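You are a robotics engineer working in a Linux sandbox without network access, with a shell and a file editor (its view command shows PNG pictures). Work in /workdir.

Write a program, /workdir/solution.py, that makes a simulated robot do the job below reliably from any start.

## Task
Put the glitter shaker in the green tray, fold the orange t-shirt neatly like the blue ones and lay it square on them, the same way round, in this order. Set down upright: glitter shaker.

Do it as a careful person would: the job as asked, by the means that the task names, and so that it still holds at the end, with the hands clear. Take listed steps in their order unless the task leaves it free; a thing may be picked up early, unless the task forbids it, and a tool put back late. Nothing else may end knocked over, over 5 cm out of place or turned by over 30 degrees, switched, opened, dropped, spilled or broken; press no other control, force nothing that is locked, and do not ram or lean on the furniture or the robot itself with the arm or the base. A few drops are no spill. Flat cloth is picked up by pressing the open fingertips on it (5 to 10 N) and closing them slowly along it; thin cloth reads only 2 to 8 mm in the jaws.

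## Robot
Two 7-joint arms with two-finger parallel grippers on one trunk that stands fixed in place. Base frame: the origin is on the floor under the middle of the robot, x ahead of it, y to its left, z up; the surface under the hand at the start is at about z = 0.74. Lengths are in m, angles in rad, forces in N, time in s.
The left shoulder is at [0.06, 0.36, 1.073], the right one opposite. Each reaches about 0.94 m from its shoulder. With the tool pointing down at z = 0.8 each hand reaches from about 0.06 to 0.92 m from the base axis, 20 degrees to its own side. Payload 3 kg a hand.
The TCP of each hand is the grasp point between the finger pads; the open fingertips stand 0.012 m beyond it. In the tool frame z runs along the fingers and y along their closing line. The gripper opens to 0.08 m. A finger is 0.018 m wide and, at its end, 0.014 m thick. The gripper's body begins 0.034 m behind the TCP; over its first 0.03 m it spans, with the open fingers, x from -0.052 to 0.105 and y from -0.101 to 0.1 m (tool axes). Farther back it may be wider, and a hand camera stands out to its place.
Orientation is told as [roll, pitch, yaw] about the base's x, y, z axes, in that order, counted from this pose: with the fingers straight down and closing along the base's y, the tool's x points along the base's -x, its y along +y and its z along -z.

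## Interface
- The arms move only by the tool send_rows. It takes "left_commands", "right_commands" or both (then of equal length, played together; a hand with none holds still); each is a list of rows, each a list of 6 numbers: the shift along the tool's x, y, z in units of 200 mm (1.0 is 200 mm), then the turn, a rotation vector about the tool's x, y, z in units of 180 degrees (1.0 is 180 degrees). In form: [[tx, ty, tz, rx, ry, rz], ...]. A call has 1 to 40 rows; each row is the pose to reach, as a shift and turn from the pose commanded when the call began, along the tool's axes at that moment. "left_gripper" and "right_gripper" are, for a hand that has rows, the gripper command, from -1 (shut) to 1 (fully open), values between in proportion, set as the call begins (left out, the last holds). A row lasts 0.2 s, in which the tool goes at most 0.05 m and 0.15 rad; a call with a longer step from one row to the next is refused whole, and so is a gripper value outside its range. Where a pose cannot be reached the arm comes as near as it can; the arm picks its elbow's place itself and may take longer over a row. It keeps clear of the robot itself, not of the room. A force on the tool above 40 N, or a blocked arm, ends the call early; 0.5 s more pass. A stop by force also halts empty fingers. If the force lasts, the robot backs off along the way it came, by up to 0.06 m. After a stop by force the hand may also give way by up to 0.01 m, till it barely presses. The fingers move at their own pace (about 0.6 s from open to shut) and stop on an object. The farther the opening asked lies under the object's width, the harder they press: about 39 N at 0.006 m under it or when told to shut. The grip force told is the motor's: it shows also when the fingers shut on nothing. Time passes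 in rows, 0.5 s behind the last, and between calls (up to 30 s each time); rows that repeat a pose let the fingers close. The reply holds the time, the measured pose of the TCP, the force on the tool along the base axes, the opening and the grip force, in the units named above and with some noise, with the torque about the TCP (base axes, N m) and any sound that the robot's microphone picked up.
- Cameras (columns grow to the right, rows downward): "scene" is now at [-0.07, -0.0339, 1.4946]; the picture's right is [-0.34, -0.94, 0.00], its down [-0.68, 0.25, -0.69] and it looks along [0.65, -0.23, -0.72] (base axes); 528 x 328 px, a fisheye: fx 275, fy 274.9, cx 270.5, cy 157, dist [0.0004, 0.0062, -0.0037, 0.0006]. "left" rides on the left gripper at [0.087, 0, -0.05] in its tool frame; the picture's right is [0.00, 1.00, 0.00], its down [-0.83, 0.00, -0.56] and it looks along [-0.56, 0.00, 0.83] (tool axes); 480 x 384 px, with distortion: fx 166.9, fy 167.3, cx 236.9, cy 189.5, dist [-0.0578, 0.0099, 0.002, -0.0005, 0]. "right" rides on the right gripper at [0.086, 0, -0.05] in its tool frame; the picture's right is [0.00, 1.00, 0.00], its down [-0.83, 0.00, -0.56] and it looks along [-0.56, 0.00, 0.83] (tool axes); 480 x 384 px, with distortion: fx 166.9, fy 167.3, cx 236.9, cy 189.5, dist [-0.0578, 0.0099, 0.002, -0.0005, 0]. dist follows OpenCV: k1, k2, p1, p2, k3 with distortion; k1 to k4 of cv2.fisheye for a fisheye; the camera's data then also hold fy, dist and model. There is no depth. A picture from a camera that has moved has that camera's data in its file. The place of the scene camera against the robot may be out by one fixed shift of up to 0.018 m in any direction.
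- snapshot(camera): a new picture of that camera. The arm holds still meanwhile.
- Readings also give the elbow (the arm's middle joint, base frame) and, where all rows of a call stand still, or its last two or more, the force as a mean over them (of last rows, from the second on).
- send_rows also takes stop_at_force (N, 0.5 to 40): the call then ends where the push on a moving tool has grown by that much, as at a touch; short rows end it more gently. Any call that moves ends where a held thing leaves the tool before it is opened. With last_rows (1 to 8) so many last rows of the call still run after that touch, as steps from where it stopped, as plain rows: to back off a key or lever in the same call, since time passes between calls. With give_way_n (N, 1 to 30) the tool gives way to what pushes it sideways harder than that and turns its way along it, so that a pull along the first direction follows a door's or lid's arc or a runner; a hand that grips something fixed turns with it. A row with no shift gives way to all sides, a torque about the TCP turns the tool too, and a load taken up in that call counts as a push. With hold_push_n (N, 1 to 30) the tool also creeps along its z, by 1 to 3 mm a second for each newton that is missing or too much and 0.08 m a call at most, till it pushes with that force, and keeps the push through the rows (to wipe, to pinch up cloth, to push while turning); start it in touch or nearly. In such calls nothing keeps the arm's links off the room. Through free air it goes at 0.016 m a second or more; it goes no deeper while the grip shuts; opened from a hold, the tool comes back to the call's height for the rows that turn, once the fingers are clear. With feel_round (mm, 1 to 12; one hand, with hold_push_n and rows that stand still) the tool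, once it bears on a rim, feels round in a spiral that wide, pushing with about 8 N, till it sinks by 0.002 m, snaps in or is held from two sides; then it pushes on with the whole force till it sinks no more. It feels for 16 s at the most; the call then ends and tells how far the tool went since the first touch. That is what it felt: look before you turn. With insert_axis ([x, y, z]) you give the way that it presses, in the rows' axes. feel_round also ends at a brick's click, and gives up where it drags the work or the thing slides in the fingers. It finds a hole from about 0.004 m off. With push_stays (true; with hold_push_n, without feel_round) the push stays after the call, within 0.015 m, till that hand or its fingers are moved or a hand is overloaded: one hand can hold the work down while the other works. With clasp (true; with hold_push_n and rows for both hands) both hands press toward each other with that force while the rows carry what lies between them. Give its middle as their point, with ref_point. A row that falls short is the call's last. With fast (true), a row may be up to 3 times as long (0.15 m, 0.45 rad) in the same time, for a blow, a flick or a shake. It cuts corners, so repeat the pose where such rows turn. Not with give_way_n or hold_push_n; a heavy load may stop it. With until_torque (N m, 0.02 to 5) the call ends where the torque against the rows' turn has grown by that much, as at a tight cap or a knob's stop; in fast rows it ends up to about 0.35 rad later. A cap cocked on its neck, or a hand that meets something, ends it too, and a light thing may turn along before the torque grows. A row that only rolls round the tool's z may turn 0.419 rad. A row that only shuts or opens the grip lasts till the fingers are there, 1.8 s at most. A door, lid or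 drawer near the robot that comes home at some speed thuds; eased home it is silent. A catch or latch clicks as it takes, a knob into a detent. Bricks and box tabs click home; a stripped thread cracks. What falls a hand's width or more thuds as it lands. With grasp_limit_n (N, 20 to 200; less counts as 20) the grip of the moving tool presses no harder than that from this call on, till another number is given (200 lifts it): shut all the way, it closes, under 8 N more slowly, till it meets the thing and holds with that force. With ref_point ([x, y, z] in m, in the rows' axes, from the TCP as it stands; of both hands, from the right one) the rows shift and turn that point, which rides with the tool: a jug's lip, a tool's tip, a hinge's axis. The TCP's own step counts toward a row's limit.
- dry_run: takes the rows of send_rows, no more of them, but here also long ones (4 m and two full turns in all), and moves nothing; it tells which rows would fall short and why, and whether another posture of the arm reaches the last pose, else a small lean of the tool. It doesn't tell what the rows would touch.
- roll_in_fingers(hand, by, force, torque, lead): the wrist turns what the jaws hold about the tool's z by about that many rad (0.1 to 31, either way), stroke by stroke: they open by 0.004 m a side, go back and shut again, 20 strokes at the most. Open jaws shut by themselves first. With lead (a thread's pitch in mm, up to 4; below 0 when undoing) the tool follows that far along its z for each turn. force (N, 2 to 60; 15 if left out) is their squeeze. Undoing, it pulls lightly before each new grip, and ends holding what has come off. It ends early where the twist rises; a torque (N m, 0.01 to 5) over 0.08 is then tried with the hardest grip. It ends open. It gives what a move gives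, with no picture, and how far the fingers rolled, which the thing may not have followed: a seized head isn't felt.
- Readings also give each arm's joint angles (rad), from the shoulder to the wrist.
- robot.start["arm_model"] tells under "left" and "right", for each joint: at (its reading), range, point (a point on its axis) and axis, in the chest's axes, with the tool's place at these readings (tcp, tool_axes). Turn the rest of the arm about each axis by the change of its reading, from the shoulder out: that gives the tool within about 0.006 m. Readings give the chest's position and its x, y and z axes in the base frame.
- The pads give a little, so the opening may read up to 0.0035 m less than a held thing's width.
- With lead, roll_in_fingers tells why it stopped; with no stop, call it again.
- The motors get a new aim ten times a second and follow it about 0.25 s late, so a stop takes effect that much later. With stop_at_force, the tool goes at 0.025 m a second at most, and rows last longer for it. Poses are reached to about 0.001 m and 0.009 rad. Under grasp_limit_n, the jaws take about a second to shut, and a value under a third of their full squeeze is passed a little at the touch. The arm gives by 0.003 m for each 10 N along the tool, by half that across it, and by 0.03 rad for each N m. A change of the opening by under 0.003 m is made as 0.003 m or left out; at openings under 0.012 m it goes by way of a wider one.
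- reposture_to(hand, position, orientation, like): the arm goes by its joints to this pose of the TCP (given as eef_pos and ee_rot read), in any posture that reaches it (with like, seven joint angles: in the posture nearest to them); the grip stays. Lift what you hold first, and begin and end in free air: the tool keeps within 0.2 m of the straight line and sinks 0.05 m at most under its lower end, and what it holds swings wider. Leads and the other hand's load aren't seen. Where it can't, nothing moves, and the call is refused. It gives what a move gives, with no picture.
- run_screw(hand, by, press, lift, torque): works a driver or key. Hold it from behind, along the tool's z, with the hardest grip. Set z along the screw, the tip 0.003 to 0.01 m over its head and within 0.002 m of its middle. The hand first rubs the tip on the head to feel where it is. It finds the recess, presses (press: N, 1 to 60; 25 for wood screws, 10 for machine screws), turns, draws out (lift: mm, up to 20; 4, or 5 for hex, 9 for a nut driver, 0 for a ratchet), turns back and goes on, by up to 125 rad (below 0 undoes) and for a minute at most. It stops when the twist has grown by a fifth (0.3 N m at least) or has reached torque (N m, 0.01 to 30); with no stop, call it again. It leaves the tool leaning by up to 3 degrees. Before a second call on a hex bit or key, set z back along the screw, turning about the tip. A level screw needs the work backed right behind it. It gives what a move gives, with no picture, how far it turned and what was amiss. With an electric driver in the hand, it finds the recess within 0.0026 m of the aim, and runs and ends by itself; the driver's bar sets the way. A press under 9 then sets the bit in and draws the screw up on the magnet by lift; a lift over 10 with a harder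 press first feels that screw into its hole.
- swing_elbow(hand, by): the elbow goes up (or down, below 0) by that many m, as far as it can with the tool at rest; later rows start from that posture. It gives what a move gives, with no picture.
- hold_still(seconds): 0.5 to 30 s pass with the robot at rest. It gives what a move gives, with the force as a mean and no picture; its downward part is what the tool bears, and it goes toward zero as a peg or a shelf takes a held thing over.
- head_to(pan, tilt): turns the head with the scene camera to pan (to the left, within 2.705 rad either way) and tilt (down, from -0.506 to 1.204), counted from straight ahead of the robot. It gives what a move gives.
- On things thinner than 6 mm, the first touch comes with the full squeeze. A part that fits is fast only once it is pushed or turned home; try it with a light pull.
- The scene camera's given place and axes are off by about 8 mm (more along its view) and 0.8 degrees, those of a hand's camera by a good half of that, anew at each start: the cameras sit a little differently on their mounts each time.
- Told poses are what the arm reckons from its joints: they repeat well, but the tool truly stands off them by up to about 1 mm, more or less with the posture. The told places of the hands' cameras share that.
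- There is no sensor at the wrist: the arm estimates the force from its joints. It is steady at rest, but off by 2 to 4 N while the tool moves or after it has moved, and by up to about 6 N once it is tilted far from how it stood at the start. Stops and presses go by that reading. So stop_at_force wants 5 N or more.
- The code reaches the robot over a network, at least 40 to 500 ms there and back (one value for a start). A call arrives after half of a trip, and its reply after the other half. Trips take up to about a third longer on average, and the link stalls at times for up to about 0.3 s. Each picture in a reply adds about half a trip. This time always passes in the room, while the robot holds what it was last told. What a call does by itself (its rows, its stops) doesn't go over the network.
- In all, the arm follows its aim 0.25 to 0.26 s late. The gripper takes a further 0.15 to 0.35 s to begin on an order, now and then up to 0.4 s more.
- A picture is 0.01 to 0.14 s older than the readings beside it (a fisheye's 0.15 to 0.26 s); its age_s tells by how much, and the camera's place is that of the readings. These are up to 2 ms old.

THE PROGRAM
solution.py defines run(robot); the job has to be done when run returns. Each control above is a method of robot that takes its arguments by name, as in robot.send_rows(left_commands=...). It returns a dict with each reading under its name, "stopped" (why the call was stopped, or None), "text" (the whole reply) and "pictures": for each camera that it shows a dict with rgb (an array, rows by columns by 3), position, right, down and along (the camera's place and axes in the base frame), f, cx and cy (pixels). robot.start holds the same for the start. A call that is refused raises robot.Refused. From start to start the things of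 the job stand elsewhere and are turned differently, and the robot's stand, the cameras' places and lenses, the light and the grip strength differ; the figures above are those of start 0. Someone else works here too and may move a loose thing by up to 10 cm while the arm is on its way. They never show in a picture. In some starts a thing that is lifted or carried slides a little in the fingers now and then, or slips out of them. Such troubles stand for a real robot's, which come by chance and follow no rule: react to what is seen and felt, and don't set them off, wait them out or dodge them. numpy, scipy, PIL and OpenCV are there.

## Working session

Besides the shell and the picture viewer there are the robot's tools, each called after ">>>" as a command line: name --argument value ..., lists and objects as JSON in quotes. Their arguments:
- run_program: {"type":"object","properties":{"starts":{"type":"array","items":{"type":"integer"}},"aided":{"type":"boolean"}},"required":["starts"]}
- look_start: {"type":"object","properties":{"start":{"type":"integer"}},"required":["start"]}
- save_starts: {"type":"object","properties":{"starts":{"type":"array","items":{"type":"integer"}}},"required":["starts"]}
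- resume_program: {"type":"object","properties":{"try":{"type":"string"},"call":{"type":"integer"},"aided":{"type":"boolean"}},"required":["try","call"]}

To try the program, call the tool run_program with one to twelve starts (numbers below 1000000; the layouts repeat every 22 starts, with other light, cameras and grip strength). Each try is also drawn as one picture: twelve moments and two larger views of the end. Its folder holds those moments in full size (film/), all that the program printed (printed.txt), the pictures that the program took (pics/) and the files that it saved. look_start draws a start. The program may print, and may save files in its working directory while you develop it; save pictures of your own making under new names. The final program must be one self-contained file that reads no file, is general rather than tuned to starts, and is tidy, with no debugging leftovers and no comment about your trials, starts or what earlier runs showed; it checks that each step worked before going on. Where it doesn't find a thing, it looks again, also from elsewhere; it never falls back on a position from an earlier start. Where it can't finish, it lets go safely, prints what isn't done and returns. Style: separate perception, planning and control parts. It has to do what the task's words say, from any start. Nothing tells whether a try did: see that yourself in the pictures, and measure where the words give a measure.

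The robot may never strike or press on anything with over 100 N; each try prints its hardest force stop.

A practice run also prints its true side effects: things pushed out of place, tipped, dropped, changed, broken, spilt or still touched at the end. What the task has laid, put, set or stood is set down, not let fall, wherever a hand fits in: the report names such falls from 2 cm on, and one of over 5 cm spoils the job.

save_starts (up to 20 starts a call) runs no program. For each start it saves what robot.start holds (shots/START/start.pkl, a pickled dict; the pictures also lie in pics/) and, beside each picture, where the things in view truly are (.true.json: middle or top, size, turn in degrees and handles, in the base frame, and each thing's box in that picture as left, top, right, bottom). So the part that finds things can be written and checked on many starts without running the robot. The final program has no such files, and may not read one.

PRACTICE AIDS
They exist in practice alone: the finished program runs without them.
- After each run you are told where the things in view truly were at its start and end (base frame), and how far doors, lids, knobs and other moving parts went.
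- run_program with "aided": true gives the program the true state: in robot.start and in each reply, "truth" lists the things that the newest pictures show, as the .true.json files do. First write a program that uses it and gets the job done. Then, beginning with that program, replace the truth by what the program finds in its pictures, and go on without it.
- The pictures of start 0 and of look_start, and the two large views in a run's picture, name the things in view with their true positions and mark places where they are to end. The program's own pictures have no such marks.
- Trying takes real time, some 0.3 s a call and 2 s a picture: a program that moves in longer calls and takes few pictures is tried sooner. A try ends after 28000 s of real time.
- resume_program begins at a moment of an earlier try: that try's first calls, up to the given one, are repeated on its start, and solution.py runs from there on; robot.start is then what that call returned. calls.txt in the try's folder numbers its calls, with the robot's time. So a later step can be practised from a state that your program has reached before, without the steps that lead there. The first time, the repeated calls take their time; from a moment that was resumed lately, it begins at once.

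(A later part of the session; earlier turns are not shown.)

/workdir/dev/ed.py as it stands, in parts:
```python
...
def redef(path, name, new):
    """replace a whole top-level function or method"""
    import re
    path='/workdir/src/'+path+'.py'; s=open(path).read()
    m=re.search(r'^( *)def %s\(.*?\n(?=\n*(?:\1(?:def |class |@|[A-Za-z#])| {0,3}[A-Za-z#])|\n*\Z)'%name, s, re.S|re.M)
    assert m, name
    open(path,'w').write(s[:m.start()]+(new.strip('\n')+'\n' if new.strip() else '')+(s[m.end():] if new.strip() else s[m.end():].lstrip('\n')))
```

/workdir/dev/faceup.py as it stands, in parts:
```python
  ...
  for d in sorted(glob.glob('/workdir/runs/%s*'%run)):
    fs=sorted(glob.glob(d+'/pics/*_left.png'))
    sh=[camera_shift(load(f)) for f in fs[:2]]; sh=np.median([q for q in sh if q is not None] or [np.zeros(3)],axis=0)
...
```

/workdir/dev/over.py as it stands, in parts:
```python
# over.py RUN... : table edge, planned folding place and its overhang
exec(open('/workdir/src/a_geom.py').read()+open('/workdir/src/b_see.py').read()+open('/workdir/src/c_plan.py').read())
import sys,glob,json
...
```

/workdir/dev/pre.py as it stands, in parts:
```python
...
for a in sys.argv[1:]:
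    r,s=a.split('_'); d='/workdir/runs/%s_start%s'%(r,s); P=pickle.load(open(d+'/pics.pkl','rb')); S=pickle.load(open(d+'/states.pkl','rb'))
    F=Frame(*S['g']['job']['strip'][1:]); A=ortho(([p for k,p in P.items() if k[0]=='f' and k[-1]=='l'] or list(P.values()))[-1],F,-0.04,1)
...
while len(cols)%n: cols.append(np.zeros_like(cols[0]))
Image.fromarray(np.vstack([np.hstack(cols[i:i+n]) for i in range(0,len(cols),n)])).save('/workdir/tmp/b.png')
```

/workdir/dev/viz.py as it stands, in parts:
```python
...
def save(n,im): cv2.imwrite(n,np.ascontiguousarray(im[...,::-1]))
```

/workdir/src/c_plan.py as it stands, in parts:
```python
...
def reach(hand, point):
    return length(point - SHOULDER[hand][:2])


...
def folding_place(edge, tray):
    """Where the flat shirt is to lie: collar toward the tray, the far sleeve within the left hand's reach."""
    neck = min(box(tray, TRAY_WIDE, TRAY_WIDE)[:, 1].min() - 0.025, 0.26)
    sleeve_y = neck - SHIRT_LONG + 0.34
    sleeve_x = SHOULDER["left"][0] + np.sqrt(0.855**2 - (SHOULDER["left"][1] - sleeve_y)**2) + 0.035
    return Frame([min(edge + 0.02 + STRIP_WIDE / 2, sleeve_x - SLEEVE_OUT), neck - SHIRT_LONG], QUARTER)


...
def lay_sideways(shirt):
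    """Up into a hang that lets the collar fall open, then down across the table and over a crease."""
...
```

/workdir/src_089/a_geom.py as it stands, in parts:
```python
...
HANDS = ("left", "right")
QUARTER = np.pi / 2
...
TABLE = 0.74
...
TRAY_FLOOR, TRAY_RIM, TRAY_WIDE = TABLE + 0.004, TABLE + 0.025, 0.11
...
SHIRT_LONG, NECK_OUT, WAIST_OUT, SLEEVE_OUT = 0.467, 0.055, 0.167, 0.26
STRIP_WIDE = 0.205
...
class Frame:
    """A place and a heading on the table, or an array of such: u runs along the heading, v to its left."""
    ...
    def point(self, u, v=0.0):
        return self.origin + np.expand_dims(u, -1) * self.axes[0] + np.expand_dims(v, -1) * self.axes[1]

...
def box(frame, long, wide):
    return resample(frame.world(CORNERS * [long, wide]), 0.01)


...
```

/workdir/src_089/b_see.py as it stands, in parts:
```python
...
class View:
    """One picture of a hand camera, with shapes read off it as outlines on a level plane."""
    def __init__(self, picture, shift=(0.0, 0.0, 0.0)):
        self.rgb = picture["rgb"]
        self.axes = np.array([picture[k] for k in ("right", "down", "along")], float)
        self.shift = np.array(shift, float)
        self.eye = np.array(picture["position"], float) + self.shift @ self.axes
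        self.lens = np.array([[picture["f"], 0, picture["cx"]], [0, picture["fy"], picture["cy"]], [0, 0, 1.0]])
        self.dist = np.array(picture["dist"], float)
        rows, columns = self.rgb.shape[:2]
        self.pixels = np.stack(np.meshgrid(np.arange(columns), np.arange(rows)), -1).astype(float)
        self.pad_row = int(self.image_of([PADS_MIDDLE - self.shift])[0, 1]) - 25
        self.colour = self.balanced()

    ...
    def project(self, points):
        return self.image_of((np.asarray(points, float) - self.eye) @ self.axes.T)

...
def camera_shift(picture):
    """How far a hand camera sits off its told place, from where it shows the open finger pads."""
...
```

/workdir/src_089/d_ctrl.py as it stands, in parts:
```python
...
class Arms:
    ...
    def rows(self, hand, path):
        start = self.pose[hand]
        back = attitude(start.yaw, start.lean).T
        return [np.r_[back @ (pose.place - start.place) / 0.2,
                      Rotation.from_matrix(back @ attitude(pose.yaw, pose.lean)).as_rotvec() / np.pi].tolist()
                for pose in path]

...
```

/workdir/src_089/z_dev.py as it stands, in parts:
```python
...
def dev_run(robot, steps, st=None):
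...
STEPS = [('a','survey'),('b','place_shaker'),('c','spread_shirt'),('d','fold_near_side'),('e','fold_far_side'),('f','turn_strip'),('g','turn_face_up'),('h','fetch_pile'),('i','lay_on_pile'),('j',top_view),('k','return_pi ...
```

```bash
cd /workdir && ls runs | awk -F'start' '{s=$2%22; if (s==9||s==14||s==5||s==17) printf "%s(%d) ", $0, s}'; cat > dev/stages.py <<'E'
# stages.py RUN_START... : top views of half-folded, strip, turned strip, face up (left camera pictures from z~1.09/1.10)
exec(open('/workdir/src/a_geom.py').read()+open('/workdir/src/b_see.py').read())
import sys,glob,json
from PIL import Image
def load(f):
    d=json.load(open(f[:-4]+'.json')); d['rgb']=np.array(Image.open(f).convert('RGB')); return d
res=0.002; rows=[]
for a in sys.argv[1:]:
    r,s=a.split('_'); d='/workdir/runs/%s_start%s'%(r,s)
    fs=sorted(glob.glob(d+'/pics/*_left.png'))
    sh=[camera_shift(load(f)) for f in fs[:2]]; sh=np.median([q for q in sh if q is not None] or [np.zeros(3)],axis=0)
    ps=[load(f) for f in fs[2:]]; ps=[p for p in ps if 1.085<p['position'][2]<1.105 and p['along'][2]<-0.5]
    ps=ps[1:5] if len(ps)>4 else ps[-4:]
    ims=[]
    for p in ps:
        v=View(p,sh); X,Y=np.meshgrid(0.95-np.arange(250)*res,0.32-np.arange(350)*res,indexing='ij')
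        px=v.project(np.c_[X.ravel(),Y.ravel(),np.full(X.size,TABLE+0.006)]).reshape(250,350,2).astype(np.float32)
        im=cv2.remap(v.rgb,px[...,0],px[...,1],cv2.INTER_CUBIC); im=np.clip(im*(200/np.percentile(im,90)),0,255).astype(np.uint8).copy()
        cv2.putText(im,a,(2,12),0,0.45,(0,0,0),1); ims.append(im)
    while len(ims)<4: ims.append(np.zeros((250,350,3),np.uint8))
    rows.append(np.hstack(ims))
Image.fromarray(np.vstack(rows)).save('/workdir/tmp/b.png')
E
python3 dev/stages.py 089_251 063_229 069_234 089_247 089_254
```

```text
031_start5(5) 031_start9(9) 036_start9(9) 037_start9(9) 040_start5(5) 041_start9(9) 043_start5(5) 043_start9(9) 044_start14(14) 044_start5(5) 044_start9(9) 050_start5(5) 050_start9(9) 051_start17(17) 052_start102(14) 052_start105(17) 052_start17(17) 053_start14(14) 053_start5(5) 053_start9(9) 054_start5(5) 054_start9(9) 055_start9(9) 056_start5(5) 056_start9(9) 060_start14(14) 060_start17(17) 060_start5(5) 062_start14(14) 062_start17(17) 062_start9(9) 063_start225(5) 063_start229(9) 065_start5(5) 067_start14(14) 068_start14(14) 069_start234(14) 069_start237(17) 072_start14(14) 072_start17(17) 072_start237(17) 073_start237(17) 074_start237(17) 075_start237(17) 076_start14(14) 076_start237(17) 078_start14(14) 078_start237(17) 079_start237(17) 080_start237(17) 081_start237(17) 082_start237(17) 083_start237(17) 084_start14(14) 084_start17(17) 084_start237(17) 088_start14(14) 088_start237(17) 089_start247(5) 089_start251(9) 
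```

View /workdir/tmp/b.png

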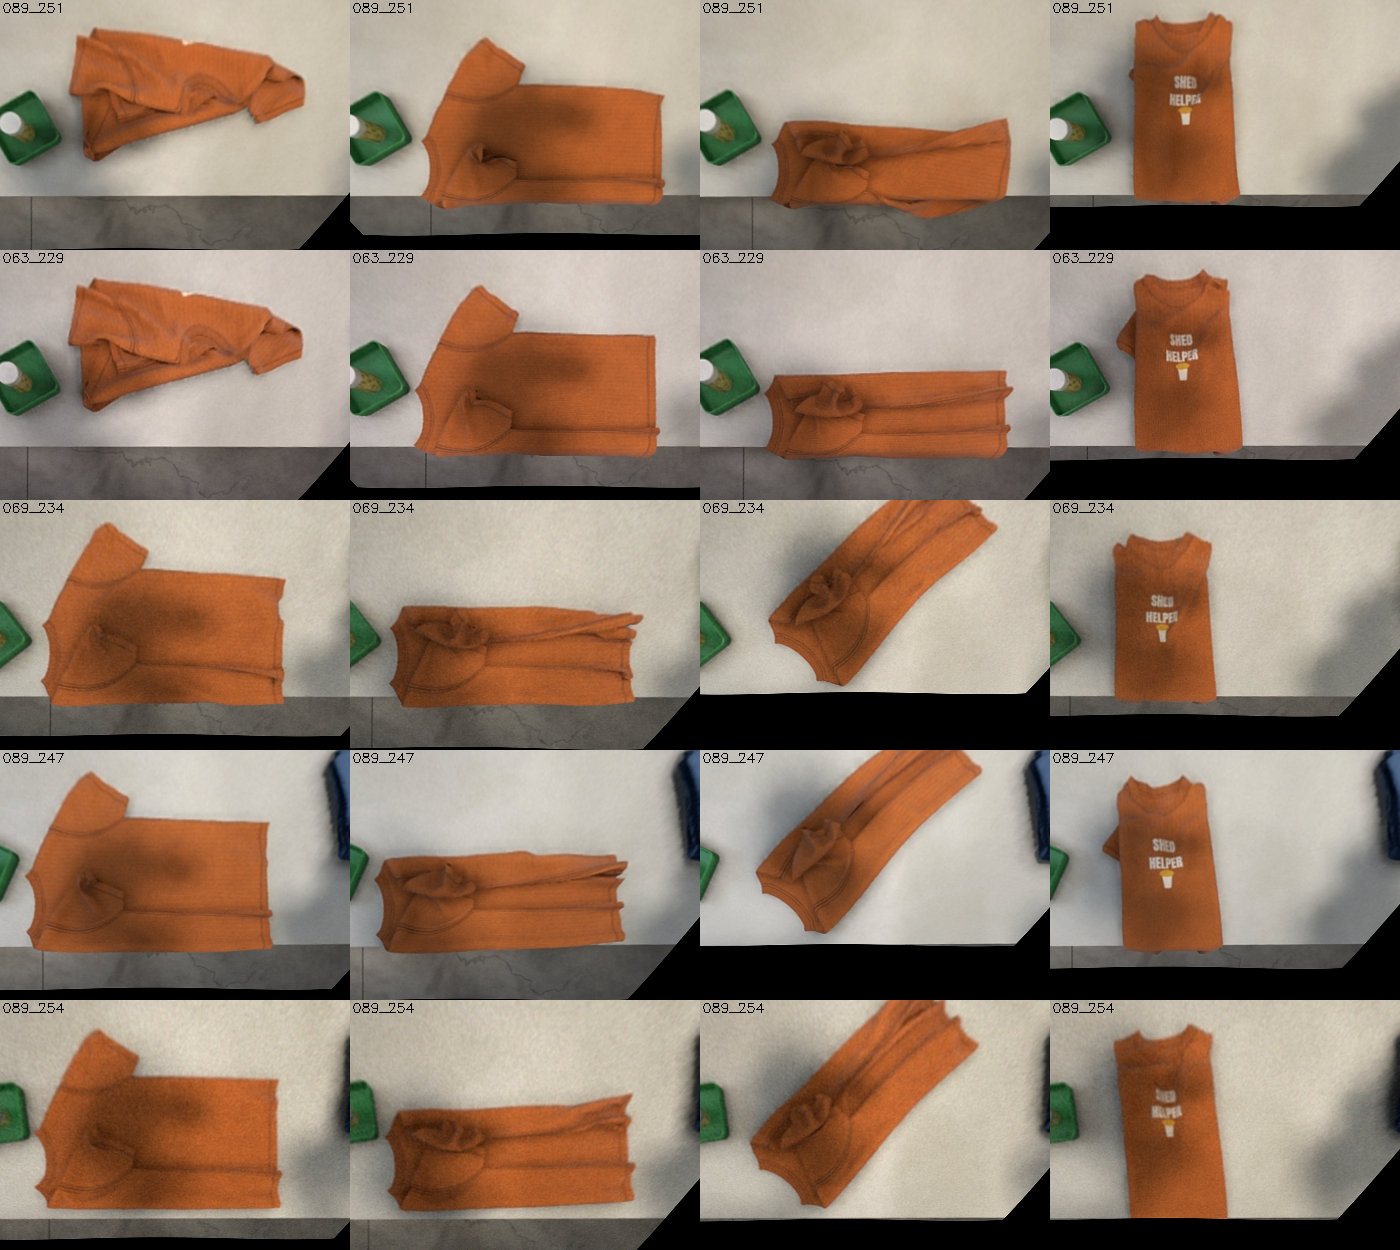

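```bash
cd /workdir && python3 - <<'E'
exec(open('/workdir/dev/ed.py').read())
redef('c_plan','folding_place','''def folding_place(edge, tray):
    """Where the flat shirt is to lie: collar toward the tray, and swung in till the left hand reaches the far sleeve."""
    neck = min(box(tray, TRAY_WIDE, TRAY_WIDE)[:, 1].min() - 0.025, 0.26)
    for swing in np.arange(0.0, 0.2, 0.005):
        shirt = Frame([edge + 0.02 + STRIP_WIDE / 2, neck - SHIRT_LONG], QUARTER + swing)
        if reach("left", shirt.point(0.34, 0.035 - SLEEVE_OUT)) < 0.855:
            break
    return shirt
''')
E
sed -i 's/"""Where the flat shirt is to lie: collar toward the tray, and swung in till the left hand reaches the far sleeve."""/"""Where the flat shirt is to lie: collar toward the tray, swung in till the left hand reaches the far sleeve."""/' src/c_plan.py
sed -n '/^def folding_place/,/^def side_hands/p' src/c_plan.py
python3 - <<'E'
exec(open('/workdir/src/a_geom.py').read()+open('/workdir/src/b_see.py').read()+open('/workdir/src/c_plan.py').read())
for e,t in ((0.51,(0.616,0.285,0)),(0.51,(0.755,0.29,0.5)),(0.56,(0.65,0.352,0)),(0.558,(0.675,0.333,0.5)),(0.558,(0.688,0.272,0.52))):
    F=folding_place(e,Frame(t[:2],t[2])); print(e,t,F.origin,F.angle-QUARTER,'shoulder over',e-F.point(0.42,0.1025)[0])
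    rise,lay,fold=lay_sideways(F)
    for st in lay: print('   ',{h:np.round(st[h].place,3).tolist() for h in HANDS})
E
cat dev/b.sh; cat src/z_dev.py
```

```text
def folding_place(edge, tray):
    """Where the flat shirt is to lie: collar toward the tray, swung in till the left hand reaches the far sleeve."""
    neck = min(box(tray, TRAY_WIDE, TRAY_WIDE)[:, 1].min() - 0.025, 0.26)
    for swing in np.arange(0.0, 0.2, 0.005):
        shirt = Frame([edge + 0.02 + STRIP_WIDE / 2, neck - SHIRT_LONG], QUARTER + swing)
        if reach("left", shirt.point(0.34, 0.035 - SLEEVE_OUT)) < 0.855:
            break
    return shirt


def side_hands(left, right, twist):
0.51 (0.616, 0.285, 0) [ 0.6325 -0.262 ] 0.0 shoulder over -0.020000000000000018
    {'left': [0.852, 0.199, 1.262], 'right': [0.929, -0.148, 1.241]}
    {'left': [0.813, 0.191, 1.208], 'right': [0.891, -0.157, 1.187]}
    {'left': [0.661, 0.157, 1.037], 'right': [0.739, -0.191, 1.016]}
    {'left': [0.583, 0.12, 0.953], 'right': [0.629, -0.23, 0.901]}
    {'left': [0.528, 0.093, 0.896], 'right': [0.528, -0.25, 0.798]}
    {'left': [0.377, 0.093, 0.77], 'right': [0.475, -0.25, 0.77]}
0.51 (0.755, 0.29, 0.5) [ 0.6325     -0.27663545] 0.0 shoulder over -0.020000000000000018
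    {'left': [0.852, 0.185, 1.262], 'right': [0.929, -0.163, 1.241]}
    {'left': [0.813, 0.176, 1.208], 'right': [0.891, -0.171, 1.187]}
    {'left': [0.661, 0.142, 1.037], 'right': [0.739, -0.206, 1.016]}
    {'left': [0.583, 0.105, 0.953], 'right': [0.629, -0.244, 0.901]}
    {'left': [0.528, 0.078, 0.896], 'right': [0.528, -0.265, 0.798]}
    {'left': [0.377, 0.078, 0.77], 'right': [0.475, -0.265, 0.77]}
0.56 (0.65, 0.352, 0) [ 0.6825 -0.207 ] 0.06000000000000005 shoulder over 0.005000438064725166
    {'left': [0.874, 0.267, 1.262], 'right': [0.924, -0.076, 1.241]}
    {'left': [0.836, 0.256, 1.208], 'right': [0.934, -0.086, 1.187]}
    {'left': [0.686, 0.213, 1.037], 'right': [0.784, -0.13, 1.016]}
    {'left': [0.61, 0.171, 0.953], 'right': [0.677, -0.175, 0.901]}
    {'left': [0.556, 0.141, 0.896], 'right': [0.577, -0.201, 0.798]}
    {'left': [0.406, 0.132, 0.77], 'right': [0.524, -0.204, 0.77]}
0.558 (0.675, 0.333, 0.5) [ 0.6805     -0.23363545] 0.07499999999999996 shoulder over 0.011182330911052918
    {'left': [0.864, 0.243, 1.262], 'right': [0.931, -0.098, 1.241]}
    {'left': [0.827, 0.231, 1.208], 'right': [0.931, -0.109, 1.187]}
    {'left': [0.678, 0.186, 1.037], 'right': [0.781, -0.155, 1.016]}
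    {'left': [0.603, 0.144, 0.953], 'right': [0.674, -0.202, 0.901]}
    {'left': [0.549, 0.112, 0.896], 'right': [0.575, -0.23, 0.798]}
    {'left': [0.399, 0.101, 0.77], 'right': [0.522, -0.234, 0.77]}
0.558 (0.688, 0.272, 0.52) [ 0.6805     -0.29505846] 0.1200000000000001 shoulder over 0.029542012236367432
    {'left': [0.843, 0.189, 1.262], 'right': [0.944, -0.147, 1.241]}
    {'left': [0.806, 0.176, 1.208], 'right': [0.925, -0.16, 1.187]}
    {'left': [0.659, 0.124, 1.037], 'right': [0.778, -0.212, 1.016]}
    {'left': [0.586, 0.078, 0.953], 'right': [0.673, -0.264, 0.901]}
    {'left': [0.534, 0.045, 0.896], 'right': [0.575, -0.296, 0.798]}
    {'left': [0.384, 0.027, 0.77], 'right': [0.522, -0.302, 0.77]}
cd /workdir; cat src/a_geom.py src/b_see.py src/c_plan.py src/d_ctrl.py src/e_job.py src/z_dev.py dev/$1.py > solution.py; python3 -m pyflakes solution.py 2>/dev/null | head; python3 -c "exec(open('solution.py').read())"; date

# ================= development harness
import os, pickle, time, traceback
START = int(os.path.basename(os.getcwd()).split('start')[-1]) if 'start' in os.path.basename(os.getcwd()) else -1
FILM = set(); import sys; _out = sys.stdout
PICS = {}; TAG = ['x', 0]; T0 = time.time()
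def brief(truth):
    out = []
    for t in truth or []:
        n = t['name']
        if n == 'orange t-shirt': out.append('shirt ABCD %s N %s' % (t['own_corners'], t['neck']))
        elif n in ('glitter shaker', 'small tray', 'folded blue t-shirt'): out.append('%s %s %s %s' % (n[:7], t['centre'], t['yaw'], t.get('tilt')))
    return ' | '.join(out)
class Spy:
    def __init__(s, robot): s.r = robot; s.start = robot.start; s.Refused = robot.Refused; s.calls = 0
    def __getattr__(s, k): return getattr(s.r, k)
    def send_rows(s, **kw):
        r = s.r.send_rows(**kw); s.calls += 1
        hs = [h for h in HANDS if h + '_commands' in kw]
        print('  %d t%.0f n%d' % (s.calls, r['clock'], len(kw[hs[0] + '_commands'])), *['%s%s F%s w%s' % (h[0], r[h + '_eef_pos'], r[h + '_contact_force'], r[h + '_grip_width']) for h in hs])
        for l in r['text'].split('\n'):
            if l and not l.startswith(('stops so far', 'left_', 'right_', 'chest', 'head', 'clock', 'left joints', 'right joints', 'truth')): print('  >>', l[:260])
        if TAG[0] in FILM and len(kw[hs[0] + '_commands']) > 6: s.snapshot('scene')
        return r
    def snapshot(s, camera):
        r = s.r.snapshot(camera=camera); s.calls += 1
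        name = '%s%d%s' % (TAG[0], TAG[1], camera[0]); TAG[1] += 1
        p = dict(r['pictures'][camera]); p['things'] = r.get('truth'); PICS[name] = p; p['name'] = name; s.last = p
        for t in r.get('truth') or []:
            if t['name'] == 'orange t-shirt': p['truth'] = t
        print('  %d PIC' % s.calls, name, brief(r.get('truth')))
        return r
_view = Eyes.view
def view(self, hand):
    v = _view(self, hand); p = self.robot.last; p['told'] = p['position']; p['position'] = v.eye; p['shift'] = v.shift
    return v
Eyes.view = view
def _noisy(f):
    def g(*a):
        r = f(*a); print('strip', r[0].origin, np.degrees(r[0].angle), r[1]); return r
    return g
fit_strip, fit_waist = _noisy(fit_strip), _noisy(fit_waist)
_misfit = misfit
def misfit(*a):
    r = _misfit(*a); print('note misfit', r); return r
def state(job):
    d = {k: (('F', v.origin, v.angle) if isinstance(v, Frame) else v) for k, v in job.__dict__.items() if k not in ('arms', 'eyes')}
    return dict(job=d, shifts=job.eyes.shifts, pose={h: (p.place, p.yaw, p.lean) for h, p in job.arms.pose.items()})
def restore(job, st):
    for k, v in st['job'].items(): setattr(job, k, Frame(v[1], v[2]) if isinstance(v, tuple) and len(v) == 3 and isinstance(v[0], str) else v)
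    job.eyes.shifts = st['shifts']; job.arms.pose.update({h: Pose(*p) for h, p in st['pose'].items()})
def dev_run(robot, steps, st=None):
    spy = Spy(robot); robot.start.setdefault('pictures', {}); job = Job(spy); states = {}
    sys.stdout = open('log.txt', 'w', buffering=1); verdict = 'DONE'
    if st: restore(job, st)
    else: robot.head_to(pan=0.0, tilt=0.7); spy.calls += 1
    try:
        for tag, step in steps:
            TAG[:] = [tag, 0]; print('== %s call %d real %.0f' % (tag, spy.calls, time.time() - T0))
            states[tag] = dict(state(job), call=spy.calls)
            getattr(job, step)() if isinstance(step, str) else step(job)
        states['end'] = dict(state(job), call=spy.calls)
        print('DONE real %.0f' % (time.time() - T0))
    except Exception as e:
        print('FAIL', tag, repr(e)); traceback.print_exc(file=sys.stdout); verdict = 'FAIL %s %r' % (tag, e)
    pickle.dump(PICS, open('pics.pkl', 'wb')); pickle.dump(states, open('states.pkl', 'wb'))
    sys.stdout = _out; print(verdict[:160])
def overview(job):
    y = job.shirt.origin[1]
    job.arms.move(dict(left=Pose([0.66, y + 0.35, 1.04], 0.0), right=Pose([0.66, y + 0.04, 1.04], 0.0)))
    job.eyes.view('left'); job.eyes.view('right')
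def top_view(job):
    x, y = job.pile.origin
    job.arms.move(dict(left=PARKED['left']), dict(right=Pose([x - 0.02, y, 1.02], 0.0)), grip={'right': OPEN})
    job.eyes.view('right')
    job.arms.robot.last['pile'] = (job.pile.origin, job.pile.angle)
    T = job.arms.robot.last['things'] or []
    blue = sorted([t for t in T if 'blue' in t['name']], key=lambda t: -t['centre'][2])
    P = Frame(blue[0]['centre'], np.radians(blue[0]['yaw'] + 90)) if blue else job.pile
    job.arms.robot.last['pile'] = (P.origin, P.angle)
    for t in T:
        if 'orange' in t['name']: print('bundle', (1000 * P.local(np.array(t['corners'])[:, :2])).round().astype(int).tolist(), 'neck', (1000 * P.local(t['neck'][:2])).round().astype(int).tolist(), 'top', t['top_z'], 'home', (1000 * (P.origin - job.pile_home.origin)).round().astype(int).tolist(), round(np.degrees(P.angle - job.pile_home.angle)))
STEPS = [('a','survey'),('b','place_shaker'),('c','spread_shirt'),('d','fold_near_side'),('e','fold_far_side'),('f','turn_strip'),('g','turn_face_up'),('h','fetch_pile'),('i','lay_on_pile'),('j',top_view),('k','return_pile'),('l',top_view),('m','last_look')]
```

```bash
cd /workdir && cat > dev/t26.py <<'E'
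NEAT = 0.06
def run(robot):
    dev_run(robot, STEPS)
E
bash dev/b.sh t26
```

```text
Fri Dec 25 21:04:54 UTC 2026
```

>>> run_program --starts '[9,251,229,31,53,5,247,14,234,17,237,254]' --aided true

```text
start 9: the program ran to its end; ended at 285 s after 131 calls; force stops 0; side effects: none; picture: runs/090_start9/film.png
truly, at the start (base frame, m): glitter shaker middle [0.795, -0.336, 0.766], turned 140.0 degrees; green tray top [0.691, 0.269, 0.744], turned -60.0 degrees; orange t-shirt middle [0.772, -0.007, 0.75], its own corners (two of the hem, then the upper outer ends) [[0.705, 0.084, 0.767], [0.686, 0.043, 0.742], [0.764, 0.178, 0.758], [0.754, -0.279, 0.741]], the middle of its top edge [0.745, -0.088, 0.772], 42% lying open; small tray middle [0.691, 0.269, 0.752], turned -60.0 degrees; folded blue t-shirt middle [0.768, -0.55, 0.771], turned -63.0 degrees
truly, at the end (base frame, m): glitter shaker middle [0.686, 0.273, 0.77], turned 169.0 degrees; green tray top [0.692, 0.269, 0.744], turned -60.0 degrees; orange t-shirt middle [0.762, -0.547, 0.794], its own corners (two of the hem, then the upper outer ends) [[0.846, -0.493, 0.787], [0.853, -0.57, 0.789], [0.83, -0.508, 0.807], [0.801, -0.48, 0.791]], the middle of its top edge [0.879, -0.507, 0.778], 30% lying open; folded blue t-shirt middle [0.764, -0.545, 0.771], turned -71.0 degrees; small tray middle [0.692, 0.269, 0.752], turned -60.0 degrees; folded blue t-shirt middle [0.776, -0.542, 0.75], turned -73.0 degrees
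DONE

start 251: the program ran to its end; ended at 293 s after 132 calls; force stops 0; side effects: none; picture: runs/090_start251/film.png
truly, at the start (base frame, m): glitter shaker middle [0.795, -0.336, 0.766], turned 140.0 degrees; green tray top [0.691, 0.269, 0.744], turned -60.0 degrees; orange t-shirt middle [0.772, -0.007, 0.75], its own corners (two of the hem, then the upper outer ends) [[0.705, 0.084, 0.767], [0.686, 0.043, 0.742], [0.764, 0.178, 0.758], [0.754, -0.279, 0.741]], the middle of its top edge [0.745, -0.088, 0.772], 42% lying open; small tray middle [0.691, 0.269, 0.752], turned -60.0 degrees; folded blue t-shirt middle [0.768, -0.55, 0.771], turned -63.0 degrees; folded blue t-shirt middle [0.781, -0.552, 0.75], turned -65.0 degrees
truly, at the end (base frame, m): glitter shaker middle [0.687, 0.271, 0.77], turned 169.0 degrees; green tray top [0.692, 0.269, 0.744], turned -60.0 degrees; orange t-shirt middle [0.758, -0.548, 0.795], its own corners (two of the hem, then the upper outer ends) [[0.806, -0.466, 0.792], [0.825, -0.559, 0.787], [0.808, -0.517, 0.793], [0.789, -0.49, 0.79]], the middle of its top edge [0.882, -0.502, 0.775], 30% lying open; folded blue t-shirt middle [0.764, -0.544, 0.771], turned -70.0 degrees; small tray middle [0.692, 0.269, 0.752], turned -60.0 degrees; folded blue t-shirt middle [0.776, -0.543, 0.75], turned -72.0 degrees
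DONE

start 229: the program ran to its end; ended at 275 s after 131 calls; force stops 0; side effects: none; picture: runs/090_start229/film.png
truly, at the start (base frame, m): glitter shaker middle [0.795, -0.336, 0.766], turned 140.0 degrees; green tray top [0.691, 0.269, 0.744], turned -60.0 degrees; orange t-shirt middle [0.772, -0.007, 0.75], its own corners (two of the hem, then the upper outer ends) [[0.705, 0.084, 0.767], [0.686, 0.043, 0.742], [0.764, 0.178, 0.758], [0.754, -0.279, 0.741]], the middle of its top edge [0.745, -0.088, 0.772], 42% lying open; small tray middle [0.691, 0.269, 0.752], turned -60.0 degrees; folded blue t-shirt middle [0.768, -0.55, 0.771], turned -63.0 degrees; folded blue t-shirt middle [0.781, -0.552, 0.75], turned -65.0 degrees
truly, at the end (base frame, m): glitter shaker middle [0.686, 0.274, 0.77], turned 177.0 degrees; green tray top [0.692, 0.269, 0.744], turned -60.0 degrees; orange t-shirt middle [0.759, -0.539, 0.795], its own corners (two of the hem, then the upper outer ends) [[0.823, -0.494, 0.794], [0.86, -0.545, 0.794], [0.796, -0.533, 0.786], [0.812, -0.5, 0.791]], the middle of its top edge [0.882, -0.502, 0.782], 29% lying open; folded blue t-shirt middle [0.767, -0.538, 0.771], turned -69.0 degrees; small tray middle [0.692, 0.269, 0.752], turned -60.0 degrees; folded blue t-shirt middle [0.779, -0.537, 0.75], turned -71.0 degrees
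DONE

start 31: the program ran to its end; ended at 327 s after 133 calls; force stops 0; side effects: none; picture: runs/090_start31/film.png
truly, at the start (base frame, m): glitter shaker middle [0.795, -0.336, 0.766], turned 140.0 degrees; green tray top [0.691, 0.269, 0.744], turned -60.0 degrees; orange t-shirt middle [0.772, -0.007, 0.75], its own corners (two of the hem, then the upper outer ends) [[0.705, 0.084, 0.767], [0.686, 0.043, 0.742], [0.764, 0.178, 0.758], [0.754, -0.279, 0.741]], the middle of its top edge [0.745, -0.088, 0.772], 42% lying open; small tray middle [0.691, 0.269, 0.752], turned -60.0 degrees; folded blue t-shirt middle [0.768, -0.55, 0.771], turned -63.0 degrees
truly, at the end (base frame, m): glitter shaker middle [0.687, 0.27, 0.77], turned 168.0 degrees; green tray top [0.692, 0.269, 0.744], turned -60.0 degrees; orange t-shirt middle [0.76, -0.544, 0.794], its own corners (two of the hem, then the upper outer ends) [[0.811, -0.469, 0.789], [0.848, -0.565, 0.79], [0.811, -0.484, 0.8], [0.814, -0.492, 0.787]], the middle of its top edge [0.873, -0.507, 0.783], 29% lying open; folded blue t-shirt middle [0.765, -0.547, 0.771], turned -71.0 degrees; small tray middle [0.692, 0.269, 0.752], turned -60.0 degrees; folded blue t-shirt middle [0.777, -0.544, 0.75], turned -72.0 degrees
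DONE

start 53: the program ran to its end; ended at 347 s after 139 calls; force stops 0; side effects: none; picture: runs/090_start53/film.png
truly, at the start (base frame, m): glitter shaker middle [0.795, -0.336, 0.766], turned 140.0 degrees; green tray top [0.691, 0.269, 0.744], turned -60.0 degrees; orange t-shirt middle [0.772, -0.007, 0.75], its own corners (two of the hem, then the upper outer ends) [[0.705, 0.084, 0.767], [0.686, 0.043, 0.742], [0.764, 0.178, 0.758], [0.754, -0.279, 0.741]], the middle of its top edge [0.745, -0.088, 0.772], 42% lying open; small tray middle [0.691, 0.269, 0.752], turned -60.0 degrees; folded blue t-shirt middle [0.768, -0.55, 0.771], turned -63.0 degrees
truly, at the end (base frame, m): glitter shaker middle [0.689, 0.271, 0.77], turned 161.0 degrees; green tray top [0.692, 0.269, 0.744], turned -60.0 degrees; orange t-shirt middle [0.761, -0.546, 0.796], its own corners (two of the hem, then the upper outer ends) [[0.844, -0.48, 0.788], [0.853, -0.545, 0.79], [0.819, -0.537, 0.79], [0.821, -0.515, 0.787]], the middle of its top edge [0.873, -0.498, 0.783], 27% lying open; folded blue t-shirt middle [0.769, -0.542, 0.771], turned -68.0 degrees; small tray middle [0.692, 0.269, 0.752], turned -60.0 degrees; folded blue t-shirt middle [0.781, -0.542, 0.75], turned -70.0 degrees
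DONE

start 5: the program ran to its end; ended at 322 s after 142 calls; force stops 0; side effects: none; picture: runs/090_start5/film.png
truly, at the start (base frame, m): glitter shaker middle [0.62, -0.21, 0.766], turned -159.0 degrees; green tray top [0.716, 0.352, 0.744], turned -115.0 degrees; orange t-shirt middle [0.713, 0.041, 0.75], its own corners (two of the hem, then the upper outer ends) [[0.647, 0.133, 0.767], [0.627, 0.091, 0.742], [0.706, 0.226, 0.758], [0.694, -0.231, 0.741]], the middle of its top edge [0.686, -0.04, 0.772], 42% lying open; small tray middle [0.716, 0.352, 0.752], turned -115.0 degrees; folded blue t-shirt middle [0.832, -0.44, 0.771], turned -86.0 degrees; folded blue t-shirt middle [0.844, -0.445, 0.75], turned -89.0 degrees
truly, at the end (base frame, m): glitter shaker middle [0.719, 0.352, 0.77], turned -170.0 degrees; green tray top [0.716, 0.352, 0.744], turned -115.0 degrees; orange t-shirt middle [0.82, -0.422, 0.795], its own corners (two of the hem, then the upper outer ends) [[0.927, -0.384, 0.786], [0.888, -0.498, 0.797], [0.882, -0.441, 0.795], [0.88, -0.398, 0.787]], the middle of its top edge [0.94, -0.445, 0.775], 28% lying open; small tray middle [0.716, 0.352, 0.752], turned -115.0 degrees; folded blue t-shirt middle [0.816, -0.43, 0.771], turned -100.0 degrees; folded blue t-shirt middle [0.825, -0.442, 0.75], turned -102.0 degrees
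DONE

start 247: the program ran to its end; ended at 301 s after 133 calls; force stops 0; side effects: none; picture: runs/090_start247/film.png
truly, at the start (base frame, m): glitter shaker middle [0.62, -0.21, 0.766], turned -159.0 degrees; green tray top [0.716, 0.352, 0.744], turned -115.0 degrees; orange t-shirt middle [0.713, 0.041, 0.75], its own corners (two of the hem, then the upper outer ends) [[0.647, 0.133, 0.767], [0.627, 0.091, 0.742], [0.706, 0.226, 0.758], [0.694, -0.231, 0.741]], the middle of its top edge [0.686, -0.04, 0.772], 42% lying open; small tray middle [0.716, 0.352, 0.752], turned -115.0 degrees
truly, at the end (base frame, m): glitter shaker middle [0.711, 0.353, 0.77], turned -173.0 degrees; green tray top [0.716, 0.352, 0.744], turned -115.0 degrees; orange t-shirt middle [0.83, -0.433, 0.796], its own corners (two of the hem, then the upper outer ends) [[0.919, -0.429, 0.794], [0.92, -0.5, 0.788], [0.893, -0.411, 0.804], [0.903, -0.425, 0.795]], the middle of its top edge [0.944, -0.453, 0.78], 27% lying open; small tray middle [0.716, 0.352, 0.752], turned -115.0 degrees; folded blue t-shirt middle [0.825, -0.435, 0.771], turned -97.0 degrees; folded blue t-shirt middle [0.833, -0.447, 0.75], turned -99.0 degrees
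DONE

start 14: the program ran to its end; ended at 288 s after 131 calls; force stops 0; side effects: none; picture: runs/090_start14/film.png
truly, at the start (base frame, m): glitter shaker middle [0.788, -0.342, 0.766], turned 146.0 degrees; green tray top [0.68, 0.333, 0.744], turned -52.0 degrees; orange t-shirt middle [0.808, 0.06, 0.75], its own corners (two of the hem, then the upper outer ends) [[0.74, 0.151, 0.767], [0.721, 0.109, 0.742], [0.797, 0.245, 0.758], [0.795, -0.212, 0.741]], the middle of its top edge [0.783, -0.021, 0.772], 42% lying open; small tray middle [0.68, 0.333, 0.752], turned -52.0 degrees; folded blue t-shirt middle [0.78, -0.501, 0.771], turned -89.0 degrees
truly, at the end (base frame, m): glitter shaker middle [0.675, 0.334, 0.77], turned 88.0 degrees; green tray top [0.68, 0.333, 0.744], turned -52.0 degrees; orange t-shirt middle [0.776, -0.499, 0.794], its own corners (two of the hem, then the upper outer ends) [[0.861, -0.464, 0.791], [0.873, -0.555, 0.787], [0.843, -0.474, 0.802], [0.828, -0.475, 0.796]], the middle of its top edge [0.899, -0.51, 0.78], 28% lying open; small tray middle [0.68, 0.333, 0.752], turned -52.0 degrees; folded blue t-shirt middle [0.778, -0.499, 0.771], turned -92.0 degrees; folded blue t-shirt middle [0.788, -0.506, 0.75], turned -94.0 degrees
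DONE

start 234: the program ran to its end; ended at 312 s after 135 calls; force stops 0; side effects: none; picture: runs/090_start234/film.png
truly, at the start (base frame, m): glitter shaker middle [0.788, -0.342, 0.766], turned 146.0 degrees; green tray top [0.68, 0.333, 0.744], turned -52.0 degrees; orange t-shirt middle [0.808, 0.06, 0.75], its own corners (two of the hem, then the upper outer ends) [[0.74, 0.151, 0.767], [0.721, 0.109, 0.742], [0.797, 0.245, 0.758], [0.795, -0.212, 0.741]], the middle of its top edge [0.783, -0.021, 0.772], 42% lying open; small tray middle [0.68, 0.333, 0.752], turned -52.0 degrees; folded blue t-shirt middle [0.78, -0.501, 0.771], turned -89.0 degrees; folded blue t-shirt middle [0.79, -0.509, 0.75], turned -92.0 degrees
truly, at the end (base frame, m): glitter shaker middle [0.675, 0.334, 0.77], turned -152.0 degrees; green tray top [0.68, 0.333, 0.744], turned -52.0 degrees; orange t-shirt middle [0.771, -0.504, 0.794], its own corners (two of the hem, then the upper outer ends) [[0.86, -0.481, 0.786], [0.86, -0.58, 0.784], [0.829, -0.543, 0.786], [0.834, -0.475, 0.801]], the middle of its top edge [0.893, -0.491, 0.782], 28% lying open; small tray middle [0.68, 0.333, 0.752], turned -52.0 degrees; folded blue t-shirt middle [0.776, -0.501, 0.771], turned -92.0 degrees; folded blue t-shirt middle [0.786, -0.508, 0.75], turned -94.0 degrees
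DONE

start 17: the program ran to its end; ended at 306 s after 131 calls; force stops 0; side effects: none; picture: runs/090_start17/film.png
truly, at the start (base frame, m): glitter shaker middle [0.695, -0.235, 0.766], turned 15.0 degrees; green tray top [0.652, 0.351, 0.744], turned -92.0 degrees; orange t-shirt middle [0.754, 0.089, 0.75], its own corners (two of the hem, then the upper outer ends) [[0.694, 0.186, 0.767], [0.672, 0.146, 0.742], [0.761, 0.274, 0.758], [0.714, -0.18, 0.741]], the middle of its top edge [0.72, 0.01, 0.772], 42% lying open; small tray middle [0.652, 0.351, 0.752], turned -92.0 degrees; folded blue t-shirt middle [0.757, -0.425, 0.771], turned -104.0 degrees; folded blue t-shirt middle [0.764, -0.438, 0.75], turned -106.0 degrees
truly, at the end (base frame, m): glitter shaker middle [0.648, 0.352, 0.77], turned -14.0 degrees; green tray top [0.652, 0.351, 0.744], turned -92.0 degrees; orange t-shirt middle [0.749, -0.423, 0.795], its own corners (two of the hem, then the upper outer ends) [[0.838, -0.415, 0.789], [0.831, -0.499, 0.786], [0.805, -0.448, 0.789], [0.799, -0.413, 0.793]], the middle of its top edge [0.865, -0.453, 0.782], 27% lying open; folded blue t-shirt middle [0.753, -0.424, 0.771], turned -106.0 degrees; small tray middle [0.652, 0.351, 0.752], turned -92.0 degrees; folded blue t-shirt middle [0.76, -0.434, 0.75], turned -108.0 degrees
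DONE

start 237: the program ran to its end; ended at 285 s after 132 calls; force stops 0; side effects: none; picture: runs/090_start237/film.png
truly, at the start (base frame, m): glitter shaker middle [0.695, -0.235, 0.766], turned 15.0 degrees; green tray top [0.652, 0.351, 0.744], turned -92.0 degrees; orange t-shirt middle [0.754, 0.089, 0.75], its own corners (two of the hem, then the upper outer ends) [[0.694, 0.186, 0.767], [0.672, 0.146, 0.742], [0.761, 0.274, 0.758], [0.714, -0.18, 0.741]], the middle of its top edge [0.72, 0.01, 0.772], 42% lying open; small tray middle [0.652, 0.351, 0.752], turned -92.0 degrees; folded blue t-shirt middle [0.757, -0.425, 0.771], turned -104.0 degrees; folded blue t-shirt middle [0.764, -0.438, 0.75], turned -106.0 degrees
truly, at the end (base frame, m): glitter shaker middle [0.649, 0.352, 0.77], turned -13.0 degrees; green tray top [0.652, 0.351, 0.744], turned -92.0 degrees; orange t-shirt middle [0.738, -0.421, 0.795], its own corners (two of the hem, then the upper outer ends) [[0.844, -0.399, 0.786], [0.814, -0.524, 0.786], [0.778, -0.438, 0.786], [0.794, -0.417, 0.786]], the middle of its top edge [0.855, -0.451, 0.783], 29% lying open; folded blue t-shirt middle [0.744, -0.417, 0.771], turned -106.0 degrees; small tray middle [0.652, 0.351, 0.752], turned -92.0 degrees; folded blue t-shirt middle [0.752, -0.427, 0.75], turned -108.0 degrees
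DONE

start 254: the program ran to its end; ended at 307 s after 132 calls; force stops 0; side effects: none; picture: runs/090_start254/film.png
truly, at the start (base frame, m): glitter shaker middle [0.647, -0.236, 0.766], turned -32.0 degrees; green tray top [0.719, 0.327, 0.744], turned -82.0 degrees; orange t-shirt middle [0.766, 0.045, 0.75], its own corners (two of the hem, then the upper outer ends) [[0.702, 0.139, 0.767], [0.681, 0.098, 0.742], [0.765, 0.229, 0.758], [0.737, -0.226, 0.741]], the middle of its top edge [0.736, -0.036, 0.772], 42% lying open; small tray middle [0.719, 0.327, 0.752], turned -82.0 degrees
truly, at the end (base frame, m): glitter shaker middle [0.715, 0.326, 0.77], turned -33.0 degrees; green tray top [0.719, 0.327, 0.744], turned -82.0 degrees; orange t-shirt middle [0.76, -0.464, 0.796], its own corners (two of the hem, then the upper outer ends) [[0.845, -0.443, 0.79], [0.818, -0.524, 0.788], [0.823, -0.491, 0.789], [0.827, -0.453, 0.793]], the middle of its top edge [0.887, -0.493, 0.781], 28% lying open; folded blue t-shirt middle [0.768, -0.46, 0.771], turned -100.0 degrees; folded blue t-shirt middle [0.776, -0.473, 0.75], turned -102.0 degrees; small tray middle [0.719, 0.327, 0.752], turned -82.0 degrees
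DONE
```

```bash
cd /workdir && sed -i 's/ps=ps\[1:5\] if len(ps)>4 else ps\[-4:\]/ps=ps[-4:]/' dev/stages.py && python3 dev/stages.py 090_9 090_251 090_229 090_31 090_53 090_234 && cp tmp/b.png tmp/a.png; python3 dev/corn.py 090 -v; python3 dev/stick.py 090
```

```text
090_14    -121  -111    80   -93   121   105   100  -113   121    -5  -128   118    91  -101   101  -113   101  -118    77
090_17    -108  -116    91   -81   119   107    90  -103   112     5  -127   118    92   -88   100   -95    97  -105    82
090_229   -120  -118    87   -89   115   103   109  -107   120    -5  -129   122   101   -93   111  -104   112  -110    77
090_234   -118  -121    86   -90   115   114   104   -96   116    16  -132   117    94   -98   100  -106   104  -109    74
090_237   -118  -118    90   -97   112   114   101  -106   116     1  -126   121    96  -104   101  -110   105  -119    80
090_247   -110  -105    88   -93   121   111   104   -98   120     1  -115   123    93   -90    98  -107   102  -108    78
090_251   -111  -128    98   -82   122   123   102  -106   125     0  -132   123    99   -96   104  -104   110  -105    80
090_254   -123  -126    85   -77   121   107    94  -109   124   -13  -132   124    91   -95    95  -107    94  -108    79
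090_31    -121  -117    94   -84   125   114    97   -99   113     1  -128   131   103   -97   112  -101   108  -102    73
090_5     -117  -102   100   -85   116   121   112   -95   123     9  -119   122   113   -80   126   -88   127   -97    82
090_53    -126  -109    81   -95   109   111   102  -103   111     1  -133   115    91   -97    98  -101   104  -105    85
090_9     -111  -120    98   -93   120   112   102  -111   122     1  -132   123   100   -99   101  -109   106  -114    77
090        fuL   fuR   fvL   fvR   suL   suR   svL   svR    nu    nv    u0    u1   foL   foR   miL   miR   shL   shR   top
mean      -117  -116    90   -88   118   112   101  -104   119     1  -128   122    97   -95   104  -104   106  -108    79
std          5     8     6     6     4     6     6     6     5     7     5     4     6     6     8     6     8     6     3
min       -126  -128    80   -97   109   103    90  -113   111   -13  -133   115    91  -104    95  -113    94  -119    73
max       -108  -102   100   -77   125   123   112   -95   125    16  -115   131   113   -80   126   -88   127   -97    85
090_14    long 246 wide 206 (max 220)  stick L  3 R 10 
090_17    long 244 wide 190 (max 202)  stick L  4 R  8 
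090_229   long 249 wide 212 (max 222)  stick L  5 R  5 
090_234   long 252 wide 204 (max 217)  stick L  7 R  6 
090_237   long 243 wide 209 (max 228)  stick L  7 R 11 
090_247   long 237 wide 200 (max 211)  stick L  6 R  5 
090_251   long 253 wide 201 (max 215)  stick L  9 R  5 
090_254   long 254 wide 194 (max 202)  stick L  4 R  4 
090_31    long 258 wide 206 (max 214)  stick L  6 R  3 
090_5     long 237 wide 207 (max 218)  stick L  3 R  9 
090_53    long 246 wide 193 (max 207)  stick L  6 R  8 
090_9     long 252 wide 207 (max 220)  stick L 10 R  3 
mean [202.5 214.7 247.5   5.8   6.4]
```

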